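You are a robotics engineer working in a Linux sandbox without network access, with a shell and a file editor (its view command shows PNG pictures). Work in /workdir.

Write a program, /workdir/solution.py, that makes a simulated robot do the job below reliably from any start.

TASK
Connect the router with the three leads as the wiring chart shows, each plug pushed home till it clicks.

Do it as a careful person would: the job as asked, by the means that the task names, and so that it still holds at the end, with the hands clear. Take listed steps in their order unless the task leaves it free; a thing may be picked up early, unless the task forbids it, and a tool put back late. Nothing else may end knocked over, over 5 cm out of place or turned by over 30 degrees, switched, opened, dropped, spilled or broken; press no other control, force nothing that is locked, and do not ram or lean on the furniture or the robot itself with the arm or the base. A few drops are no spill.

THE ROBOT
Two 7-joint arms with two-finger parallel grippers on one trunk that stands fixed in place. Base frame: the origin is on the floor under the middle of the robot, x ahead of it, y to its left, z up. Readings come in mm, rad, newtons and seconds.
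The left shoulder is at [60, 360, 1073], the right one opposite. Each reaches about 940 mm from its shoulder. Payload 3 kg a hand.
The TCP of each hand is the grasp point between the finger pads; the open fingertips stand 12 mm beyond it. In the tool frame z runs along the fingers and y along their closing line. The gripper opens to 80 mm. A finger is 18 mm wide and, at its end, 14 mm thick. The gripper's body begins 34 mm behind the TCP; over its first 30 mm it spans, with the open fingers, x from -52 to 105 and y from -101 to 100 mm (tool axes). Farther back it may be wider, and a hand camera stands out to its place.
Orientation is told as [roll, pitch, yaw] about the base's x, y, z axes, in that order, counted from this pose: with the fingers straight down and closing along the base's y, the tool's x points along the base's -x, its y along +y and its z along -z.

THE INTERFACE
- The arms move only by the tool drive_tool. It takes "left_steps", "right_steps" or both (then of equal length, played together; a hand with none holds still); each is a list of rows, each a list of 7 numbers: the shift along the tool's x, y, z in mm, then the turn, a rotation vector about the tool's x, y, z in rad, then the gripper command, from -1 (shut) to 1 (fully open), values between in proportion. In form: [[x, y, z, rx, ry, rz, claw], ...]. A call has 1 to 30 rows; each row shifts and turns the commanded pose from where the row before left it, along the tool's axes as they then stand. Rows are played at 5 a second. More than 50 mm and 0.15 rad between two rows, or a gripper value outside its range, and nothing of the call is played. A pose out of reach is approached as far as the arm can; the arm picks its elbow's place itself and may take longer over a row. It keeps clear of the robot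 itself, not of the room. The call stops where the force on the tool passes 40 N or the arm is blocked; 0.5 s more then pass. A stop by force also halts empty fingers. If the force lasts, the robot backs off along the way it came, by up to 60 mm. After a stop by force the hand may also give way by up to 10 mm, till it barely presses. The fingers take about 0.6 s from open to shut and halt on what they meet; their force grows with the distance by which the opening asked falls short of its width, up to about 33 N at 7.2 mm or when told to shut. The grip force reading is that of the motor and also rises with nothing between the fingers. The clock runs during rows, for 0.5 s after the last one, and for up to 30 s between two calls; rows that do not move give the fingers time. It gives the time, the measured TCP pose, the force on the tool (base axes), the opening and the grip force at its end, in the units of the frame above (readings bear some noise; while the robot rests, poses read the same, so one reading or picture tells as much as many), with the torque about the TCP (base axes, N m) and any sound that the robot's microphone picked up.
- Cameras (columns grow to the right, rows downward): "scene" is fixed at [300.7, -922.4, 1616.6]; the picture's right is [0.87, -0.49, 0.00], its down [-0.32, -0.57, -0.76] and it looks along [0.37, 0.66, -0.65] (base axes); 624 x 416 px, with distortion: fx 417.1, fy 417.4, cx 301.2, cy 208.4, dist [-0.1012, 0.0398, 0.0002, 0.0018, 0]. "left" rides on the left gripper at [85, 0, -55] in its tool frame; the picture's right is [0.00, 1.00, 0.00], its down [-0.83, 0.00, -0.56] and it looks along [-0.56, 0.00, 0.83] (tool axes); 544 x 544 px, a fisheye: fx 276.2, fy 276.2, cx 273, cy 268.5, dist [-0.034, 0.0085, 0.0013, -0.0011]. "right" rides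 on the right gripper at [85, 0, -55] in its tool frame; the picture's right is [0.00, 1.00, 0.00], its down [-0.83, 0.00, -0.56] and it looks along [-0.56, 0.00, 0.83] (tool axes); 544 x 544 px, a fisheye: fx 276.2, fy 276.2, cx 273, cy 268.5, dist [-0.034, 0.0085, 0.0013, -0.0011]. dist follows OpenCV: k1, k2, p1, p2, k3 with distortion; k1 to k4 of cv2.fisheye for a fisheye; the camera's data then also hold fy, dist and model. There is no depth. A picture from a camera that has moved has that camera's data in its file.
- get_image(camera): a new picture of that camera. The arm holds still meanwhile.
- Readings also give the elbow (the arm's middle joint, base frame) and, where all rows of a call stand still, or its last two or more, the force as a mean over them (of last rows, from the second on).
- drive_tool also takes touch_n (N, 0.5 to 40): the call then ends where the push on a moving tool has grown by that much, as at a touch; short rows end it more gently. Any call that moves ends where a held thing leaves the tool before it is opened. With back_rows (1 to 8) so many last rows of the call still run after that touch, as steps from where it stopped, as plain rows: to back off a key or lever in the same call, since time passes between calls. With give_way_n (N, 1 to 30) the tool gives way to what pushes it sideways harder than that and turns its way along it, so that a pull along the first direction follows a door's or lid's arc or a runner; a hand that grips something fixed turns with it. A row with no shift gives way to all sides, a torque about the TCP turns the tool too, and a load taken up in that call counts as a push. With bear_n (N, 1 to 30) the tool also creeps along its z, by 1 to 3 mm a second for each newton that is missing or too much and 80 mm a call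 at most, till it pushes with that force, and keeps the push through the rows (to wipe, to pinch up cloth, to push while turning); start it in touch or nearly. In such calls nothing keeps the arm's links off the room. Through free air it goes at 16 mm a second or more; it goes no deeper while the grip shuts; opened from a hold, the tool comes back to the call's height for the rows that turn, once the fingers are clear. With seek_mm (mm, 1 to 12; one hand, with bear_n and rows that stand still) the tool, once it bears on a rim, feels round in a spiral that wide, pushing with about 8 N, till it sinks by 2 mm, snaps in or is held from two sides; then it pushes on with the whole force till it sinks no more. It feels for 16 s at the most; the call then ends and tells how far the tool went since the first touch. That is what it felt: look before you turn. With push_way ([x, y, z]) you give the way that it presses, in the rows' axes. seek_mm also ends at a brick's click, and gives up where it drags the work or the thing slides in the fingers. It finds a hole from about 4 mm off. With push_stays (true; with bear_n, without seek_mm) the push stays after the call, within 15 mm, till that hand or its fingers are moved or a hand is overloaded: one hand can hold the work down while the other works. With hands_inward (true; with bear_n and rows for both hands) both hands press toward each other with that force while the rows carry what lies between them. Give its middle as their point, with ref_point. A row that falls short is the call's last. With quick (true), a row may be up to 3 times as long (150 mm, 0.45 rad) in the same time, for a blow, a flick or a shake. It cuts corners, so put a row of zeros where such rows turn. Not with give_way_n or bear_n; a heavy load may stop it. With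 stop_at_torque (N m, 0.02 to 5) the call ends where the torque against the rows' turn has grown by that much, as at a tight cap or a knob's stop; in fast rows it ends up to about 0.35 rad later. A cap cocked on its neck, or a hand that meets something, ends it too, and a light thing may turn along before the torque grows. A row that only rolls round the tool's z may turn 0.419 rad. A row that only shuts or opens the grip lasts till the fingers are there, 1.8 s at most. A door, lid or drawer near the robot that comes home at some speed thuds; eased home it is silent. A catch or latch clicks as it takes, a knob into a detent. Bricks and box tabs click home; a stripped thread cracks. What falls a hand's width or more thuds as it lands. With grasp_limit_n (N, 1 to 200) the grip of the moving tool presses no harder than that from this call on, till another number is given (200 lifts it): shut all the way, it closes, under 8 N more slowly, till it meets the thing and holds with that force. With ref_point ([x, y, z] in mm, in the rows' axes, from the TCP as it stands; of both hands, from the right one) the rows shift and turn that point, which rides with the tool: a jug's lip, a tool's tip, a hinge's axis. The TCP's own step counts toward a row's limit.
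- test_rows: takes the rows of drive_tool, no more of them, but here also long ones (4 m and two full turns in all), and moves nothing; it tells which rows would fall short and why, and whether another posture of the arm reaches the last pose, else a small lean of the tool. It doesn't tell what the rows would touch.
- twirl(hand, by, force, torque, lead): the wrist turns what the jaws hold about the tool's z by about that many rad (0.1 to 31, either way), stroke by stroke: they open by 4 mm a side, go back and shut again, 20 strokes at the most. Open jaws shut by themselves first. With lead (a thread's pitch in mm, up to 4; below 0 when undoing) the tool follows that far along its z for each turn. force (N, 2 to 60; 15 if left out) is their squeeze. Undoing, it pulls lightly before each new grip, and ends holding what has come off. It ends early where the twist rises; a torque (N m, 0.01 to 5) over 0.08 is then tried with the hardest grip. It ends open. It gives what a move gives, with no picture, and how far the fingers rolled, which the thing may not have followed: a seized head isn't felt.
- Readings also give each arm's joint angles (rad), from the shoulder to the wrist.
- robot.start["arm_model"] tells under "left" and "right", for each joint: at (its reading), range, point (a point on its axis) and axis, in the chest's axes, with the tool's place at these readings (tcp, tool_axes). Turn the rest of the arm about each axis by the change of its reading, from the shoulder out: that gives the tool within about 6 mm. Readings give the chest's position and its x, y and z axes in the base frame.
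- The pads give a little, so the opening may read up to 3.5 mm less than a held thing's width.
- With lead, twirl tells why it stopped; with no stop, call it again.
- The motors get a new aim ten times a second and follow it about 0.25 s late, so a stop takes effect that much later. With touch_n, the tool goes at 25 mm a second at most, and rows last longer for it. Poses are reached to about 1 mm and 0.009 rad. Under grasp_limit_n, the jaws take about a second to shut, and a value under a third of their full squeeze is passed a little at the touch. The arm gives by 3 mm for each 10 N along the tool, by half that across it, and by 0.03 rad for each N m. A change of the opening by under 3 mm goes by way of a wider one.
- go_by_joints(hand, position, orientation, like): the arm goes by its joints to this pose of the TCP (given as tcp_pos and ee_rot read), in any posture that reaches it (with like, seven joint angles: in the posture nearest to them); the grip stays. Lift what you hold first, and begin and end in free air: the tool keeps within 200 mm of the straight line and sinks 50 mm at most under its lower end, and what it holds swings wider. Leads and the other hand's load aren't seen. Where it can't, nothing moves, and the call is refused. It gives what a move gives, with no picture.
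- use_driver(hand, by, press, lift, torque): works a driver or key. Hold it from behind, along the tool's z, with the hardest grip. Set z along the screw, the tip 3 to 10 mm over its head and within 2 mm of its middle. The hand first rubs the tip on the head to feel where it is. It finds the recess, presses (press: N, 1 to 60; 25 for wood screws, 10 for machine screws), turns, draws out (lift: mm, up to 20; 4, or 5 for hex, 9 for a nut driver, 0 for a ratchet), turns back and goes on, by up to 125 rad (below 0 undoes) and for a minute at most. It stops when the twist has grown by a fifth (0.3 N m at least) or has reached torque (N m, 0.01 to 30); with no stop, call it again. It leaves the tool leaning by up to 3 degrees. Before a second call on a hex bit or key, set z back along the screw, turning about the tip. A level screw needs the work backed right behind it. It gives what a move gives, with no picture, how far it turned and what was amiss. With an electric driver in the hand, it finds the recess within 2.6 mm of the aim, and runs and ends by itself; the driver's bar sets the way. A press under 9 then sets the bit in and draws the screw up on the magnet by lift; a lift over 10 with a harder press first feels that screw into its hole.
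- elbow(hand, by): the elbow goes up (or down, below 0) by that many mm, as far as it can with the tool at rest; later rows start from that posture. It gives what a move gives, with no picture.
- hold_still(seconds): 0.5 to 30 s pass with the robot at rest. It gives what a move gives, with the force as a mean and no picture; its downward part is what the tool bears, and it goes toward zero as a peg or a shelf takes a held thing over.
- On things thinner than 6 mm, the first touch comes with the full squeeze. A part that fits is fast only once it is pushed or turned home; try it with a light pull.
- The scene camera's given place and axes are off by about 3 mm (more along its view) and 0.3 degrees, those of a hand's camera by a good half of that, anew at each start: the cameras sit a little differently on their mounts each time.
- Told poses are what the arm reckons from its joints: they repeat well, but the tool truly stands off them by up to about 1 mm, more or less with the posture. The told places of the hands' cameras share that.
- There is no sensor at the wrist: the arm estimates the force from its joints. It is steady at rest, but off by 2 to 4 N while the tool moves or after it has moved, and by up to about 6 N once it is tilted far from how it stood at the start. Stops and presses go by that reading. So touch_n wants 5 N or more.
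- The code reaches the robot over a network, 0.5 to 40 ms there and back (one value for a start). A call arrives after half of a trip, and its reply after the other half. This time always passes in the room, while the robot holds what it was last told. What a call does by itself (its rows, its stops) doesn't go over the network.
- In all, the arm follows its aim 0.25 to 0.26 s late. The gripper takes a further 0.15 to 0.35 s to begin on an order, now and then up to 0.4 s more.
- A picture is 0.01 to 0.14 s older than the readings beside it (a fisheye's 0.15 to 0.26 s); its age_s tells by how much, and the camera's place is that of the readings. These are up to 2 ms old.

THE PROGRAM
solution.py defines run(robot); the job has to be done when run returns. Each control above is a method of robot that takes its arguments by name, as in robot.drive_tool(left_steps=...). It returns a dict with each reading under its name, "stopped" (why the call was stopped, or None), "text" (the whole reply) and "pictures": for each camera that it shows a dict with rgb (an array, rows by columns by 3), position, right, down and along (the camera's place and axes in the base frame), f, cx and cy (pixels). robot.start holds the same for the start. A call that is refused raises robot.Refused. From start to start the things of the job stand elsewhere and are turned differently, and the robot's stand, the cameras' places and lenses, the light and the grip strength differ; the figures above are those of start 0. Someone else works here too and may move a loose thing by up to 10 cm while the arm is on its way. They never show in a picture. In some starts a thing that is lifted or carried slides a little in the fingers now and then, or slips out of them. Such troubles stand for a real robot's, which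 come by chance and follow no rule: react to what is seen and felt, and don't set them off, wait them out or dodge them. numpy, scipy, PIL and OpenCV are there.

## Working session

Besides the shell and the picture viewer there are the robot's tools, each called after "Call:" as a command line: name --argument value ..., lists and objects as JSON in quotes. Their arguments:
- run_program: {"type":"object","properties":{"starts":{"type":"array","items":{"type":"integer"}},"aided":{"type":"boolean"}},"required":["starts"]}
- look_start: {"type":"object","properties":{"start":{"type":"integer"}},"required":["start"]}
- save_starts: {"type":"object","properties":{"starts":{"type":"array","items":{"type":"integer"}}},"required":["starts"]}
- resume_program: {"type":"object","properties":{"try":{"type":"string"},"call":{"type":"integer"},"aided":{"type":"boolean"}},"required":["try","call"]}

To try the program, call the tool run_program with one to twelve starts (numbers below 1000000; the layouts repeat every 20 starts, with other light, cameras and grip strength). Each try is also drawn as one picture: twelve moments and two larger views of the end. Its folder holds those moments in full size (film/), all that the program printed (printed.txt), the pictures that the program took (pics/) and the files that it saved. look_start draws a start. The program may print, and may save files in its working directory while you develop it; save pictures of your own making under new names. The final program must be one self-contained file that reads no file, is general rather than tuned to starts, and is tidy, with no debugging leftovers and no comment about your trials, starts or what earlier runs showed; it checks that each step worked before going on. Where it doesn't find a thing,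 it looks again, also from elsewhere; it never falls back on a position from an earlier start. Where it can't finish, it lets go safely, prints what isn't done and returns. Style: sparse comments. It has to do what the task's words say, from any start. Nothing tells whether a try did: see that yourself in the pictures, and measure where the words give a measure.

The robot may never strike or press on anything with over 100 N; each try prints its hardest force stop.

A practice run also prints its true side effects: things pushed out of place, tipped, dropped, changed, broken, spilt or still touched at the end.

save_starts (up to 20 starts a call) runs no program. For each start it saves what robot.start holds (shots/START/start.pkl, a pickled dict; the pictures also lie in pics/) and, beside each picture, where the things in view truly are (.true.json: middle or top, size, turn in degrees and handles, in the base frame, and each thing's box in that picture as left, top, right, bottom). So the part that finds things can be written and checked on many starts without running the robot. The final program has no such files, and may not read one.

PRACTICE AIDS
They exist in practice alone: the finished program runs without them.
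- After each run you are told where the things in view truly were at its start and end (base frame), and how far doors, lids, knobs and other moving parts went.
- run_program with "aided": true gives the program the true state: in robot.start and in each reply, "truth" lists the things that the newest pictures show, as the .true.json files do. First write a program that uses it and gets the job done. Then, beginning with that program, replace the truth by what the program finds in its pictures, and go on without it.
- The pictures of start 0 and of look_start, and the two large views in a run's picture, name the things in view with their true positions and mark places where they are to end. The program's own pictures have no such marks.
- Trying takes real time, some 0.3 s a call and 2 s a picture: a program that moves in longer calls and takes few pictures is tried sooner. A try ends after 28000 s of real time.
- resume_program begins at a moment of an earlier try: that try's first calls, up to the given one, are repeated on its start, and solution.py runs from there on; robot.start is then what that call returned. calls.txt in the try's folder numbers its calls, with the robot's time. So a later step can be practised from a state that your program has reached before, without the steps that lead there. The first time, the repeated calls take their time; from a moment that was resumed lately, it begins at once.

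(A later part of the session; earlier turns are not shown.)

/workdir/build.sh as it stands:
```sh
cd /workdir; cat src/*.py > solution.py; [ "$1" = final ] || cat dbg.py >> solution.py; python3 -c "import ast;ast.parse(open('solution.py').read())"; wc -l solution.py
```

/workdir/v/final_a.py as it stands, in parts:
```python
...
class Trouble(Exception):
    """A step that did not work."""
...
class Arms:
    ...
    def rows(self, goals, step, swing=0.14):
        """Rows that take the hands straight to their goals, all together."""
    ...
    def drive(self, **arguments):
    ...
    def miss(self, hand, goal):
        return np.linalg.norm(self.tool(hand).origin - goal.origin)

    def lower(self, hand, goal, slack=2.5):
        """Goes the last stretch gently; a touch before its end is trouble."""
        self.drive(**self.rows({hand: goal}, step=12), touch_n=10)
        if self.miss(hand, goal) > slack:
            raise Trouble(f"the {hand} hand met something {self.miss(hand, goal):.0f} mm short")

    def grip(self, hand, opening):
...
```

Call:
resume_program --try "runs/021_start113" --call 102

```text
start 113: the program ran to its end; ended at 123 s after 0 calls; force stops 0; side effects: yellow lead a is still touched; yellow lead b is still touched; picture: runs/026_start113/film.png
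truly, at the start (base frame, mm): blue lead middle [717.0, 37.0, 803.0]; blue plug middle [715.0, 230.0, 806.0], turned 0.0 degrees; blue plug middle [718.0, -155.0, 806.0], turned -180.0 degrees; yellow lead middle [635.0, 29.0, 803.0]; yellow plug middle [620.0, 221.0, 806.0], turned 4.0 degrees; yellow plug middle [650.0, -163.0, 806.0], turned -176.0 degrees; black lead middle [596.0, -42.0, 803.0]; black plug middle [593.0, 149.0, 806.0], turned 1.0 degrees; black plug middle [600.0, -232.0, 806.0], turned -179.0 degrees; remote control middle [720.0, -350.0, 809.0], turned 160.0 degrees
truly, at the end (base frame, mm): blue lead middle [717.0, 37.0, 803.0]; blue plug middle [715.0, 230.0, 806.0], turned 0.0 degrees; blue plug middle [718.0, -155.0, 806.0], turned -180.0 degrees; yellow lead middle [718.0, -28.0, 929.0]; yellow plug middle [783.0, 88.0, 858.0], turned 91.0 degrees; yellow plug middle [622.0, -167.0, 871.0], turned 156.0 degrees; black lead middle [785.0, -104.0, 955.0]; black plug middle [783.0, -8.0, 860.0], turned 90.0 degrees; black plug middle [783.0, -185.0, 860.0], turned 90.0 degrees; remote control middle [720.0, -350.0, 809.0], turned 160.0 degrees; top sideboard drawer middle [712.0, -400.0, 630.0], slid to 0.0 (shut 0.0, open 308.0); wiring chart middle [884.0, -505.0, 933.0], turned -90.0 degrees
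truly, parts that move: yellow spray button slides from 0 (shut) to 5 (open) mm: -0 at the start, -0 to -0 on the way, -0 at the end; top sideboard drawer slides from 0 (shut) to 308 (open) mm: 0 at the start, 0 to 0 on the way, 0 at the end; left sideboard door turns from 0 (shut) to 108 (open) degrees: 0 at the start, 0 to 0 on the way, 0 at the end
stopped: stopped in row 3 (left hand): it sank and bears again, or is held from two sides; the commanded pose is now the measured one | heard: snap | [773.7, 88.3, 864.2] [2.2, -0.9, 0.4] [620.4, -170.7, 881.3] [-0.8, -1.8, 0.7]
```

Call:
resume_program --try "runs/021_start113" --call 122

```text
start 113: the program ran to its end; ended at 150 s after 0 calls; force stops 0; side effects: blue lead a is still touched; picture: runs/027_start113/film.png
truly, at the start (base frame, mm): blue lead middle [717.0, 37.0, 803.0]; blue plug middle [715.0, 230.0, 806.0], turned 0.0 degrees; blue plug middle [718.0, -155.0, 806.0], turned -180.0 degrees; yellow lead middle [635.0, 29.0, 803.0]; yellow plug middle [620.0, 221.0, 806.0], turned 4.0 degrees; yellow plug middle [650.0, -163.0, 806.0], turned -176.0 degrees; black lead middle [596.0, -42.0, 803.0]; black plug middle [593.0, 149.0, 806.0], turned 1.0 degrees; black plug middle [600.0, -232.0, 806.0], turned -179.0 degrees; remote control middle [720.0, -350.0, 809.0], turned 160.0 degrees
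truly, at the end (base frame, mm): blue lead middle [716.0, 37.0, 803.0]; blue plug middle [715.0, 230.0, 806.0], turned 0.0 degrees; blue plug middle [718.0, -155.0, 806.0], turned -180.0 degrees; yellow lead middle [785.0, -9.0, 954.0]; yellow plug middle [783.0, 88.0, 858.0], turned 91.0 degrees; yellow plug middle [783.0, -93.0, 858.0], turned 90.0 degrees; black lead middle [787.0, -104.0, 955.0]; black plug middle [783.0, -8.0, 860.0], turned 90.0 degrees; black plug middle [783.0, -185.0, 860.0], turned 90.0 degrees; remote control middle [720.0, -350.0, 809.0], turned 160.0 degrees; top sideboard drawer middle [712.0, -400.0, 630.0], slid to 0.0 (shut 0.0, open 308.0); wiring chart middle [884.0, -505.0, 933.0], turned -90.0 degrees; left sideboard door middle [589.0, 59.0, 425.0], turned to 0.0 degrees (shut 0.0, open 108.0); soap pump leaflet middle [878.0, 638.0, 873.0], turned -90.0 degrees
truly, parts that move: top sideboard drawer slides from 0 (shut) to 308 (open) mm: 0 at the start, 0 to 0 on the way, 0 at the end; left sideboard door turns from 0 (shut) to 108 (open) degrees: 0 at the start, 0 to 0 on the way, 0 at the end
stopped: None | heard: None | [730.1, 213.4, 817.9] [1.5, -1.0, 0.2] [732.7, -141.4, 865.7] [-0.7, -0.3, 0.3]
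```

```bash
cd /workdir && sh build.sh final && cmp solution.py v/final_a.py && echo restored
```

```text
989 solution.py
restored
```

```bash
cd /workdir && printf 'def run(robot):\n    s = robot.start\n    print("stopped:", s.get("stopped"), "| heard:", s.get("heard"), "|", s["left_tcp_pos"], s["left_ft_force"], s["right_tcp_pos"], s["right_ft_force"])\n' > solution.py; sed -n '120,130p' runs/021_start113/calls.txt; grep -E '^(12[0-9]) ' runs/022_start113/log.txt | cut -c1-200
```

```text
120 147.2 s hold_still
121 147.3 s get_image
122 149.9 s drive_tool
123 151.0 s hold_still
124 151.0 s get_image
125 153.8 s drive_tool
126 155.7 s drive_tool
127 156.4 s drive_tool
128 157.4 s drive_tool
129 159.0 s drive_tool
130 160.0 s hold_still
120 157.9 p25    .hold_ {'seconds': 0.5}  
121 157.9 p26    .truth left bla[783, -8, 860]y90t0 bla[783, -185, 860]y90t1 blu[715, 230, 806]y0t90 blu[718, -155, 806]y-180t90 rem[720, -350, 809]y160t0 yel[783, 88, 858]y90t0 yel[783, -93, 859]y90t
122 160.4 p26    .drive {'touch_n': 10} l [730.1, 214.7, 818.4] w0.0 F[0.4, 0.7, 1.5]  
123 161.4 p26    .hold_ {'seconds': 0.5}  
124 161.4 p27    .truth right bla[783, -8, 860]y90t0 bla[783, -185, 860]y90t1 blu[714, 230, 806]y0t90 blu[718, -155, 806]y-180t90 rem[720, -350, 809]y160t0 yel[783, 88, 858]y90t0 yel[783, -93, 859]y90
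125 164.0 p27    .drive {'touch_n': 10} r [732.8, -139.7, 820.9] w0.0 F[-0.9, -0.8, 0.6]  
126 165.9 p27    .drive  l [630.5, 213.1, 817.2] w0.0 F[1.8, 1.5, -0.4] r [629.1, -140.4, 821.3] w0.0 F[-1.4, -0.9, 0.8]  
127 166.7 p27    .drive  l [636.8, 213.5, 820.4] w0.0 F[1.0, 0.2, 0.6] r [635.5, -139.5, 823.3] w0.0 F[0.1, -1.0, 1.1]  
128 167.8 p27    .drive  l [636.1, 213.5, 879.7] w0.0 F[0.2, 0.6, 0.1] r [634.4, -140.8, 883.0] w0.0 F[0.5, 0.8, 0.8]  
129 169.6 p27    .drive  l [674.0, 218.3, 977.0] w79.7 F[-0.6, -0.1, 0.3] r [672.9, -161.2, 977.2] w80.1 F[0.3, 0.0, 1.2]  
```

Call:
resume_program --try "runs/021_start113" --call 125

```text
start 113: the program ran to its end; ended at 154 s after 0 calls; force stops 1, the hardest at 40 N; side effects: none; picture: runs/028_start113/film.png
truly, at the start (base frame, mm): blue lead middle [717.0, 37.0, 803.0]; blue plug middle [715.0, 230.0, 806.0], turned 0.0 degrees; blue plug middle [718.0, -155.0, 806.0], turned -180.0 degrees; yellow lead middle [635.0, 29.0, 803.0]; yellow plug middle [620.0, 221.0, 806.0], turned 4.0 degrees; yellow plug middle [650.0, -163.0, 806.0], turned -176.0 degrees; black lead middle [596.0, -42.0, 803.0]; black plug middle [593.0, 149.0, 806.0], turned 1.0 degrees; black plug middle [600.0, -232.0, 806.0], turned -179.0 degrees; remote control middle [720.0, -350.0, 809.0], turned 160.0 degrees
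truly, at the end (base frame, mm): blue lead middle [716.0, 37.0, 803.0]; blue plug middle [714.0, 230.0, 806.0], turned 0.0 degrees; blue plug middle [718.0, -155.0, 806.0], turned -180.0 degrees; yellow lead middle [785.0, -9.0, 954.0]; yellow plug middle [783.0, 88.0, 858.0], turned 91.0 degrees; yellow plug middle [783.0, -93.0, 858.0], turned 90.0 degrees; black lead middle [787.0, -104.0, 955.0]; black plug middle [783.0, -8.0, 860.0], turned 90.0 degrees; black plug middle [783.0, -185.0, 860.0], turned 90.0 degrees; remote control middle [720.0, -350.0, 809.0], turned 160.0 degrees; top sideboard drawer middle [712.0, -400.0, 630.0], slid to 0.0 (shut 0.0, open 308.0); folded blue t-shirt middle [652.0, 559.0, 771.0], turned -89.0 degrees; folded blue t-shirt middle [655.0, 563.0, 750.0], turned -91.0 degrees; wiring chart middle [884.0, -505.0, 933.0], turned -90.0 degrees; left sideboard door middle [589.0, 59.0, 425.0], turned to 0.0 degrees (shut 0.0, open 108.0); soap pump leaflet middle [878.0, 638.0, 873.0], turned -90.0 degrees
truly, parts that move: top sideboard drawer slides from 0 (shut) to 308 (open) mm: 0 at the start, 0 to 0 on the way, 0 at the end; left sideboard door turns from 0 (shut) to 108 (open) degrees: 0 at the start, 0 to 0 on the way, 0 at the end
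stopped: stopped in row 4 (right hand): the force on the tool passed its limit at 40 N (the readings are from after the stop); the commanded pose is now the measured one | heard: None | [730.1, 213.8, 817.4] [0.2, -0.5, 0.3] [732.9, -141.1, 821.0] [-1.3, -3.0, 2.4]
```

```bash
cd /workdir && sh build.sh final && cmp solution.py v/final_a.py && echo restored
```

```text
989 solution.py
restored
```

```bash
cd /workdir && sed -n '60,74p' runs/022_start102/log.txt | cut -c1-330; echo; grep -h "met something" runs/01[349]_*/log.txt runs/022_*/log.txt | wc -l; echo "touch stops in descents:"; grep -H "touch_n.*STOP" runs/01[349]_*/log.txt runs/022_*/log.txt | cut -c6-190 | head -40; echo thuds; grep -H -i "thud" runs/01[349]_*/log.txt runs/022_*/log.txt | cut -c6-200
```

```text
 60  70.0 p14    .drive  r [633.0, -352.4, 976.9] w26.2 F[-1.9, 0.3, 2.1]  
 61  72.1 p14    .drive  l [674.1, 167.9, 976.6] w80.0 F[-0.4, -1.2, 0.6] r [671.1, -212.8, 977.7] w80.0 F[-2.0, -0.4, -0.2]  
 62  73.1 p14    .hold_ {'seconds': 0.5}  
 63  73.1 p15    .truth left bla[783, -58, 860]y90t1 bla[783, -235, 860]y91t1 blu[719, 166, 806]y-3t90 blu[697, -218, 806]y177t90 rem[720, -400, 809]y160t0 yel[633, 191, 806]y4t90 yel[659, -193, 806]y-176t90
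 64  73.1 p16    .truth right bla[783, -58, 860]y90t1 bla[783, -235, 860]y91t1 blu[719, 166, 806]y-3t90 blu[697, -218, 806]y177t90 rem[720, -400, 809]y160t0 yel[633, 191, 806]y4t90 yel[659, -193, 806]y-176t90
 65  77.3 p16    .drive  l [604.9, 437.9, 1016.9] w80.0 F[0.3, -0.2, 0.7] r [671.8, -177.0, 862.9] w0.0 F[0.2, -1.8, -0.7]  
 66  78.3 p16    .hold_ {'seconds': 0.5}  
 67  78.3 p17    .truth right bla[783, -58, 860]y90t1 bla[783, -235, 860]y91t1 blu[719, 166, 806]y-3t90 blu[697, -218, 806]y177t90 rem[720, -400, 809]y160t0 yel[633, 191, 806]y4t90 yel[659, -193, 806]y-176t90
 68  81.6 p17    .drive {'touch_n': 10} r [672.5, -174.2, 818.1] w0.0 F[-0.9, -2.6, -1.1]  
 68  81.6 p17 PRINT Trying again: the right hand met something 3 mm short
 69  83.1 p17    .drive  l [604.7, 439.3, 1017.0] w80.0 F[0.0, -0.8, -0.3]  
 70  84.0 p17    .drive  r [657.2, -175.7, 859.7] w0.0 F[1.8, -2.8, -0.3]  
 71  86.2 p17    .drive  r [602.4, -442.6, 1017.2] w0.0 F[-1.4, -0.1, 1.2]  
 72  88.3 p17    .drive  l [674.3, 167.7, 976.9] w80.0 F[0.1, -0.3, 0.7] r [673.5, -211.0, 976.6] w80.0 F[-0.4, 0.3, -1.3]  
 73  89.4 p17    .hold_ {'seconds': 0.5}  

1
touch stops in descents:
013_start42/log.txt:117 148.2 p26    .drive {'touch_n': 10} l [731.8, 150.3, 820.4] w0.0 F[0.0, 1.1, 1.9] STOP stopped in row 4 (left hand): the force on the tool changed by as much as 
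013_start47/log.txt:120 153.5 p27    .drive {'touch_n': 10} l [668.1, 133.1, 819.2] w0.0 F[2.8, -0.3, 1.6] STOP stopped in row 4 (left hand): the force on the tool changed by as much as
014_start57/log.txt:211 277.8 p41    .drive {'touch_n': 10} r [614.0, -122.1, 821.3] w14.2 F[1.8, -0.4, 0.9] STOP stopped in row 1 (right hand): the force on the tool changed by as much
022_start103/log.txt: 35  32.9 p11    .drive {'touch_n': 10} l [606.4, 132.6, 821.2] w11.9 F[-0.3, -0.4, 1.1] STOP stopped in row 1 (left hand): the force on the tool changed by as much
thuds
014_start57/log.txt:175 222.4 p35    .drive  l [604.1, 587.8, 1016.4] w26.4 F[-0.4, -0.8, 0.1]  HEARD thud
```

```bash
cd /workdir && python3 - <<'E'
p='src/d_arms.py'; s=open(p).read()
old='''        """Goes the last stretch gently; a touch before its end is trouble."""
        self.drive(**self.rows({hand: goal}, step=12), touch_n=10)
        if self.miss(hand, goal) > slack:
            raise Trouble(f"the {hand} hand met something {self.miss(hand, goal):.0f} mm short")
'''
new='''        """Goes the last stretch gently and creeps at its end; an early touch is trouble."""
        *rows, last = self.rows({hand: goal}, step=12)[hand + "_steps"]
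        creep = [value / 6 for value in last[:6]] + last[6:]
        self.drive(**{hand + "_steps": rows + [creep] * 6}, touch_n=10)
        if self.miss(hand, goal) > slack:
            raise Trouble(f"the {hand} hand ended {self.miss(hand, goal):.0f} mm off its goal")
'''
assert old in s
open(p,'w').write(s.replace(old,new))
E
sh build.sh final && cp solution.py v/final_b.py && diff v/final_a.py solution.py
```

```text
991 solution.py
471,472c471,474
<         """Goes the last stretch gently; a touch before its end is trouble."""
<         self.drive(**self.rows({hand: goal}, step=12), touch_n=10)
---
>         """Goes the last stretch gently and creeps at its end; an early touch is trouble."""
>         *rows, last = self.rows({hand: goal}, step=12)[hand + "_steps"]
>         creep = [value / 6 for value in last[:6]] + last[6:]
>         self.drive(**{hand + "_steps": rows + [creep] * 6}, touch_n=10)
474c476
<             raise Trouble(f"the {hand} hand met something {self.miss(hand, goal):.0f} mm short")
---
>             raise Trouble(f"the {hand} hand ended {self.miss(hand, goal):.0f} mm off its goal")
```

Call:
run_program --starts '[120,121,122,123,124,125,126,127,128,129]'

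```text
start 120: the program ran to its end; ended at 202 s after 154 calls; force stops 0; side effects: none; picture: runs/029_start120/film.png
truly, at the start (base frame, mm): blue lead middle [694.0, -12.0, 803.0]; blue plug middle [697.0, 180.0, 806.0], turned -1.0 degrees; blue plug middle [692.0, -205.0, 806.0], turned 179.0 degrees; yellow lead middle [598.0, 0.0, 803.0]; yellow plug middle [603.0, 193.0, 806.0], turned -1.0 degrees; yellow plug middle [594.0, -192.0, 806.0], turned 179.0 degrees; black lead middle [621.0, -152.0, 803.0]; black plug middle [632.0, 38.0, 806.0], turned -3.0 degrees; black plug middle [610.0, -343.0, 806.0], turned 177.0 degrees; remote control middle [720.0, -400.0, 809.0], turned 160.0 degrees
truly, at the end (base frame, mm): blue lead middle [786.0, 120.0, 962.0]; blue plug middle [783.0, 169.0, 858.0], turned 90.0 degrees; blue plug middle [783.0, 86.0, 859.0], turned 89.0 degrees; yellow lead middle [787.0, -60.0, 954.0]; yellow plug middle [783.0, 38.0, 859.0], turned 89.0 degrees; yellow plug middle [783.0, -143.0, 858.0], turned 90.0 degrees; black lead middle [785.0, -153.0, 955.0]; black plug middle [783.0, -58.0, 860.0], turned 90.0 degrees; black plug middle [783.0, -235.0, 860.0], turned 90.0 degrees; remote control middle [720.0, -400.0, 809.0], turned 160.0 degrees; folded blue t-shirt middle [652.0, 509.0, 771.0], turned -89.0 degrees
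truly, parts that move: top sideboard drawer slides from 0 (shut) to 308 (open) mm: 0 at the start, 0 to 0 on the way, 0 at the end; left sideboard door turns from 0 (shut) to 108 (open) degrees: 0 at the start, 0 to 0 on the way, 0 at the end; middle sideboard drawer slides from 0 (shut) to 308 (open) mm: 0 at the start, 0 to 0 on the way, 0 at the end; yellow spray button slides from 0 (shut) to 5 (open) mm: -0 at the start, -0 to -0 on the way, -0 at the end

start 121: the program ran to its end; ended at 246 s after 189 calls; force stops 0; side effects: none; picture: runs/029_start121/film.png
truly, at the start (base frame, mm): blue lead middle [658.0, 3.0, 804.0]; blue plug middle [601.0, 186.0, 806.0], turned 12.0 degrees; blue plug middle [708.0, -181.0, 806.0], turned -171.0 degrees; yellow lead middle [654.0, -2.0, 803.0]; yellow plug middle [667.0, 189.0, 806.0], turned -7.0 degrees; yellow plug middle [666.0, -194.0, 806.0], turned -172.0 degrees; black lead middle [611.0, -84.0, 803.0]; black plug middle [630.0, 101.0, 807.0], turned -17.0 degrees; black plug middle [646.0, -269.0, 806.0], turned -161.0 degrees; remote control middle [720.0, -400.0, 809.0], turned 160.0 degrees
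truly, at the end (base frame, mm): blue lead middle [786.0, 120.0, 962.0]; blue plug middle [783.0, 170.0, 858.0], turned 90.0 degrees; blue plug middle [783.0, 86.0, 858.0], turned 89.0 degrees; yellow lead middle [785.0, -59.0, 954.0]; yellow plug middle [783.0, 38.0, 859.0], turned 90.0 degrees; yellow plug middle [783.0, -143.0, 858.0], turned 90.0 degrees; black lead middle [787.0, -154.0, 955.0]; black plug middle [783.0, -58.0, 860.0], turned 90.0 degrees; black plug middle [783.0, -235.0, 860.0], turned 90.0 degrees; remote control middle [720.0, -400.0, 809.0], turned 160.0 degrees; folded blue t-shirt middle [652.0, 509.0, 771.0], turned -89.0 degrees
truly, parts that move: top sideboard drawer slides from 0 (shut) to 308 (open) mm: 0 at the start, 0 to 0 on the way, 0 at the end; yellow spray button slides from 0 (shut) to 5 (open) mm: -0 at the start, -0 to -0 on the way, -0 at the end; left sideboard door turns from 0 (shut) to 108 (open) degrees: 0 at the start, 0 to 0 on the way, 0 at the end

start 122: the program ran to its end; ended at 213 s after 165 calls; force stops 0; side effects: none; picture: runs/029_start122/film.png
truly, at the start (base frame, mm): blue lead middle [708.0, -26.0, 803.0]; blue plug middle [719.0, 166.0, 806.0], turned -3.0 degrees; blue plug middle [697.0, -218.0, 806.0], turned 177.0 degrees; yellow lead middle [646.0, -1.0, 803.0]; yellow plug middle [633.0, 191.0, 806.0], turned 4.0 degrees; yellow plug middle [659.0, -193.0, 806.0], turned -176.0 degrees; black lead middle [605.0, -146.0, 803.0]; black plug middle [606.0, 45.0, 806.0], turned 0.0 degrees; black plug middle [604.0, -337.0, 806.0], turned 180.0 degrees; remote control middle [720.0, -400.0, 809.0], turned 160.0 degrees
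truly, at the end (base frame, mm): blue lead middle [787.0, 119.0, 962.0]; blue plug middle [783.0, 169.0, 859.0], turned 90.0 degrees; blue plug middle [783.0, 86.0, 858.0], turned 90.0 degrees; yellow lead middle [785.0, -60.0, 954.0]; yellow plug middle [783.0, 38.0, 859.0], turned 90.0 degrees; yellow plug middle [783.0, -143.0, 859.0], turned 90.0 degrees; black lead middle [787.0, -154.0, 955.0]; black plug middle [783.0, -58.0, 860.0], turned 90.0 degrees; black plug middle [783.0, -235.0, 860.0], turned 90.0 degrees; remote control middle [720.0, -400.0, 809.0], turned 160.0 degrees; folded blue t-shirt middle [652.0, 508.0, 771.0], turned -89.0 degrees
truly, parts that move: top sideboard drawer slides from 0 (shut) to 308 (open) mm: 0 at the start, 0 to 0 on the way, 0 at the end; left sideboard door turns from 0 (shut) to 108 (open) degrees: 0 at the start, 0 to 0 on the way, 0 at the end; yellow spray button slides from 0 (shut) to 5 (open) mm: -0 at the start, -0 to -0 on the way, -0 at the end

start 123: the program ran to its end; ended at 244 s after 184 calls; force stops 0; side effects: none; picture: runs/029_start123/film.png
truly, at the start (base frame, mm): blue lead middle [712.0, 65.0, 803.0]; blue plug middle [717.0, 257.0, 806.0], turned -2.0 degrees; blue plug middle [706.0, -127.0, 806.0], turned 178.0 degrees; yellow lead middle [651.0, 34.0, 803.0]; yellow plug middle [647.0, 227.0, 806.0], turned 1.0 degrees; yellow plug middle [655.0, -158.0, 806.0], turned -179.0 degrees; black lead middle [619.0, -56.0, 803.0]; black plug middle [624.0, 135.0, 806.0], turned -1.0 degrees; black plug middle [615.0, -247.0, 806.0], turned 179.0 degrees; remote control middle [720.0, -350.0, 809.0], turned 160.0 degrees; wiring chart middle [884.0,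 -505.0, 933.0], turned -90.0 degrees
truly, at the end (base frame, mm): blue lead middle [784.0, 169.0, 962.0]; blue plug middle [783.0, 219.0, 859.0], turned 89.0 degrees; blue plug middle [782.0, 136.0, 859.0], turned 91.0 degrees; yellow lead middle [786.0, -11.0, 954.0]; yellow plug middle [783.0, 88.0, 859.0], turned 90.0 degrees; yellow plug middle [784.0, -93.0, 859.0], turned 90.0 degrees; black lead middle [788.0, -104.0, 955.0]; black plug middle [782.0, -8.0, 860.0], turned 90.0 degrees; black plug middle [783.0, -185.0, 860.0], turned 90.0 degrees; remote control middle [720.0, -350.0, 809.0], turned 160.0 degrees; folded blue t-shirt middle [652.0, 559.0, 771.0], turned -89.0 degrees; folded blue t-shirt middle [655.0, 563.0, 750.0], turned -91.0 degrees
truly, parts that move: top sideboard drawer slides from 0 (shut) to 308 (open) mm: 0 at the start, 0 to 0 on the way, 0 at the end; yellow spray button slides from 0 (shut) to 5 (open) mm: -0 at the start, -0 to -0 on the way, -0 at the end; left sideboard door turns from 0 (shut) to 108 (open) degrees: 0 at the start, 0 to 0 on the way, 0 at the end

start 124: the program ran to its end; ended at 290 s after 231 calls; force stops 0; side effects: none; picture: runs/029_start124/film.png
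truly, at the start (base frame, mm): blue lead middle [712.0, -3.0, 803.0]; blue plug middle [702.0, 190.0, 806.0], turned 3.0 degrees; blue plug middle [732.0, -194.0, 806.0], turned -171.0 degrees; yellow lead middle [653.0, -1.0, 803.0]; yellow plug middle [641.0, 190.0, 806.0], turned 0.0 degrees; yellow plug middle [700.0, -187.0, 806.0], turned -159.0 degrees; black lead middle [620.0, -138.0, 803.0]; black plug middle [614.0, 53.0, 806.0], turned 3.0 degrees; black plug middle [630.0, -329.0, 806.0], turned -177.0 degrees
truly, at the end (base frame, mm): blue lead middle [785.0, 119.0, 962.0]; blue plug middle [783.0, 169.0, 859.0], turned 90.0 degrees; blue plug middle [783.0, 86.0, 859.0], turned 90.0 degrees; yellow lead middle [785.0, -60.0, 954.0]; yellow plug middle [783.0, 38.0, 859.0], turned 90.0 degrees; yellow plug middle [783.0, -143.0, 858.0], turned 90.0 degrees; black lead middle [788.0, -154.0, 955.0]; black plug middle [783.0, -58.0, 860.0], turned 90.0 degrees; black plug middle [783.0, -235.0, 860.0], turned 91.0 degrees; remote control middle [720.0, -400.0, 809.0], turned 160.0 degrees; folded blue t-shirt middle [652.0, 508.0, 771.0], turned -89.0 degrees
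truly, parts that move: top sideboard drawer slides from 0 (shut) to 308 (open) mm: 0 at the start, 0 to 0 on the way, 0 at the end; yellow spray button slides from 0 (shut) to 5 (open) mm: -0 at the start, -0 to -0 on the way, -0 at the end; left sideboard door turns from 0 (shut) to 108 (open) degrees: 0 at the start, 0 to 0 on the way, 0 at the end; middle sideboard drawer slides from 0 (shut) to 308 (open) mm: 0 at the start, 0 to 0 on the way, 0 at the end

start 125: the program ran to its end; ended at 212 s after 165 calls; force stops 0; side effects: none; picture: runs/029_start125/film.png
truly, at the start (base frame, mm): blue lead middle [709.0, 44.0, 803.0]; blue plug middle [709.0, 236.0, 806.0], turned 0.0 degrees; blue plug middle [709.0, -149.0, 806.0], turned 180.0 degrees; yellow lead middle [655.0, 87.0, 803.0]; yellow plug middle [633.0, 279.0, 806.0], turned 6.0 degrees; yellow plug middle [676.0, -104.0, 806.0], turned -174.0 degrees; black lead middle [609.0, -17.0, 803.0]; black plug middle [599.0, 174.0, 806.0], turned 3.0 degrees; black plug middle [619.0, -207.0, 806.0], turned -177.0 degrees; remote control middle [720.0, -300.0, 809.0], turned 160.0 degrees; wiring chart middle [878.0, -478.0, 933.0], turned -90.0 degrees
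truly, at the end (base frame, mm): blue lead middle [786.0, 218.0, 962.0]; blue plug middle [783.0, 269.0, 859.0], turned 89.0 degrees; blue plug middle [783.0, 187.0, 859.0], turned 90.0 degrees; yellow lead middle [784.0, 40.0, 954.0]; yellow plug middle [783.0, 138.0, 859.0], turned 90.0 degrees; yellow plug middle [783.0, -43.0, 859.0], turned 91.0 degrees; black lead middle [786.0, -54.0, 955.0]; black plug middle [783.0, 42.0, 860.0], turned 91.0 degrees; black plug middle [783.0, -135.0, 860.0], turned 90.0 degrees; remote control middle [720.0, -300.0, 809.0], turned 160.0 degrees; folded blue t-shirt middle [652.0, 609.0, 771.0], turned -89.0 degrees
truly, parts that move: top sideboard drawer slides from 0 (shut) to 308 (open) mm: 0 at the start, 0 to 0 on the way, 0 at the end; left sideboard door turns from 0 (shut) to 108 (open) degrees: 0 at the start, 0 to 0 on the way, 0 at the end; yellow spray button slides from 0 (shut) to 5 (open) mm: -0 at the start, -0 to -0 on the way, -0 at the end

start 126: the program ran to its end; ended at 215 s after 165 calls; force stops 0; side effects: none; picture: runs/029_start126/film.png
truly, at the start (base frame, mm): blue lead middle [693.0, 15.0, 803.0]; blue plug middle [672.0, 206.0, 806.0], turned 6.0 degrees; blue plug middle [714.0, -176.0, 806.0], turned -174.0 degrees; yellow lead middle [641.0, -10.0, 803.0]; yellow plug middle [609.0, 180.0, 806.0], turned 9.0 degrees; yellow plug middle [672.0, -199.0, 806.0], turned -171.0 degrees; black lead middle [620.0, -109.0, 803.0]; black plug middle [582.0, 78.0, 806.0], turned 18.0 degrees; black plug middle [634.0, -299.0, 806.0], turned -178.0 degrees
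truly, at the end (base frame, mm): blue lead middle [785.0, 119.0, 962.0]; blue plug middle [783.0, 169.0, 859.0], turned 91.0 degrees; blue plug middle [783.0, 86.0, 859.0], turned 91.0 degrees; yellow lead middle [786.0, -60.0, 954.0]; yellow plug middle [783.0, 38.0, 859.0], turned 90.0 degrees; yellow plug middle [783.0, -143.0, 859.0], turned 90.0 degrees; black lead middle [789.0, -155.0, 955.0]; black plug middle [783.0, -58.0, 860.0], turned 90.0 degrees; black plug middle [783.0, -235.0, 860.0], turned 90.0 degrees; remote control middle [720.0, -400.0, 809.0], turned 160.0 degrees; folded blue t-shirt middle [652.0, 508.0, 771.0], turned -89.0 degrees
truly, parts that move: top sideboard drawer slides from 0 (shut) to 308 (open) mm: 0 at the start, 0 to 0 on the way, 0 at the end; left sideboard door turns from 0 (shut) to 108 (open) degrees: 0 at the start, 0 to 0 on the way, 0 at the end

start 127: the program ran to its end; ended at 213 s after 168 calls; force stops 0; side effects: none; picture: runs/029_start127/film.png
truly, at the start (base frame, mm): blue lead middle [660.0, -44.0, 803.0]; blue plug middle [654.0, 148.0, 806.0], turned 2.0 degrees; blue plug middle [666.0, -236.0, 806.0], turned -178.0 degrees; yellow lead middle [614.0, -65.0, 803.0]; yellow plug middle [597.0, 127.0, 806.0], turned 5.0 degrees; yellow plug middle [630.0, -256.0, 806.0], turned -175.0 degrees; black lead middle [569.0, -184.0, 803.0]; black plug middle [566.0, 7.0, 806.0], turned 1.0 degrees; black plug middle [573.0, -375.0, 806.0], turned -179.0 degrees; remote control middle [670.0, -450.0, 809.0], turned 160.0 degrees
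truly, at the end (base frame, mm): blue lead middle [737.0, 69.0, 962.0]; blue plug middle [733.0, 119.0, 858.0], turned 90.0 degrees; blue plug middle [733.0, 36.0, 858.0], turned 91.0 degrees; yellow lead middle [735.0, -110.0, 954.0]; yellow plug middle [733.0, -12.0, 858.0], turned 90.0 degrees; yellow plug middle [733.0, -193.0, 858.0], turned 91.0 degrees; black lead middle [737.0, -204.0, 955.0]; black plug middle [733.0, -108.0, 860.0], turned 89.0 degrees; black plug middle [733.0, -285.0, 860.0], turned 90.0 degrees; remote control middle [670.0, -450.0, 809.0], turned 160.0 degrees; folded blue t-shirt middle [602.0, 458.0, 771.0], turned -89.0 degrees
truly, parts that move: top sideboard drawer slides from 0 (shut) to 308 (open) mm: 0 at the start, 0 to 0 on the way, 0 at the end; left sideboard door turns from 0 (shut) to 108 (open) degrees: 0 at the start, 0 to 0 on the way, 0 at the end; yellow spray button slides from 0 (shut) to 5 (open) mm: -0 at the start, -0 to -0 on the way, -0 at the end

start 128: the program ran to its end; ended at 252 s after 194 calls; force stops 0; side effects: none; picture: runs/029_start128/film.png
truly, at the start (base frame, mm): blue lead middle [702.0, -48.0, 803.0]; blue plug middle [692.0, 144.0, 806.0], turned 3.0 degrees; blue plug middle [711.0, -240.0, 806.0], turned -177.0 degrees; yellow lead middle [652.0, -7.0, 803.0]; yellow plug middle [637.0, 185.0, 806.0], turned 4.0 degrees; yellow plug middle [666.0, -199.0, 806.0], turned -176.0 degrees; black lead middle [600.0, -18.0, 803.0]; black plug middle [605.0, 173.0, 806.0], turned -2.0 degrees; black plug middle [594.0, -209.0, 806.0], turned 178.0 degrees; remote control middle [720.0, -400.0, 809.0], turned 160.0 degrees
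truly, at the end (base frame, mm): blue lead middle [785.0, 120.0, 962.0]; blue plug middle [783.0, 170.0, 859.0], turned 90.0 degrees; blue plug middle [783.0, 86.0, 858.0], turned 90.0 degrees; yellow lead middle [784.0, -60.0, 954.0]; yellow plug middle [783.0, 38.0, 859.0], turned 90.0 degrees; yellow plug middle [783.0, -142.0, 859.0], turned 90.0 degrees; black lead middle [787.0, -154.0, 955.0]; black plug middle [783.0, -58.0, 860.0], turned 90.0 degrees; black plug middle [783.0, -235.0, 860.0], turned 91.0 degrees; remote control middle [720.0, -400.0, 809.0], turned 160.0 degrees; folded blue t-shirt middle [652.0, 509.0, 771.0], turned -89.0 degrees
truly, parts that move: top sideboard drawer slides from 0 (shut) to 308 (open) mm: 0 at the start, 0 to 0 on the way, 0 at the end; yellow spray button slides from 0 (shut) to 5 (open) mm: -0 at the start, -0 to -0 on the way, -0 at the end; left sideboard door turns from 0 (shut) to 108 (open) degrees: 0 at the start, 0 to 0 on the way, 0 at the end
Trying again: the plug slipped out of the left hand

start 129: the program ran to its end; ended at 240 s after 181 calls; force stops 0; side effects: none; picture: runs/029_start129/film.png
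truly, at the start (base frame, mm): blue lead middle [660.0, -104.0, 803.0]; blue plug middle [669.0, 89.0, 806.0], turned -3.0 degrees; blue plug middle [651.0, -296.0, 806.0], turned 177.0 degrees; yellow lead middle [604.0, -72.0, 803.0]; yellow plug middle [622.0, 119.0, 806.0], turned -5.0 degrees; yellow plug middle [586.0, -264.0, 806.0], turned 175.0 degrees; black lead middle [571.0, -170.0, 803.0]; black plug middle [582.0, 20.0, 806.0], turned -4.0 degrees; black plug middle [558.0, -360.0, 806.0], turned 176.0 degrees; remote control middle [670.0, -450.0, 809.0], turned 160.0 degrees; folded blue t-shirt middle [602.0, 458.0, 771.0], turned -89.0 degrees
truly, at the end (base frame, mm): blue lead middle [737.0, 69.0, 962.0]; blue plug middle [733.0, 119.0, 858.0], turned 89.0 degrees; blue plug middle [733.0, 36.0, 858.0], turned 90.0 degrees; yellow lead middle [735.0, -110.0, 954.0]; yellow plug middle [733.0, -12.0, 858.0], turned 90.0 degrees; yellow plug middle [733.0, -193.0, 858.0], turned 91.0 degrees; black lead middle [737.0, -204.0, 955.0]; black plug middle [733.0, -108.0, 860.0], turned 91.0 degrees; black plug middle [733.0, -285.0, 860.0], turned 90.0 degrees; remote control middle [670.0, -450.0, 809.0], turned 160.0 degrees; folded blue t-shirt middle [602.0, 458.0, 771.0], turned -89.0 degrees; folded blue t-shirt middle [605.0, 463.0, 750.0], turned -91.0 degrees
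truly, parts that move: top sideboard drawer slides from 0 (shut) to 308 (open) mm: 0 at the start, 0 to 0 on the way, 0 at the end; yellow spray button slides from 0 (shut) to 5 (open) mm: -0 at the start, -0 to -0 on the way, -0 at the end; left sideboard door turns from 0 (shut) to 108 (open) degrees: 0 at the start, 0 to 0 on the way, 0 at the end
```

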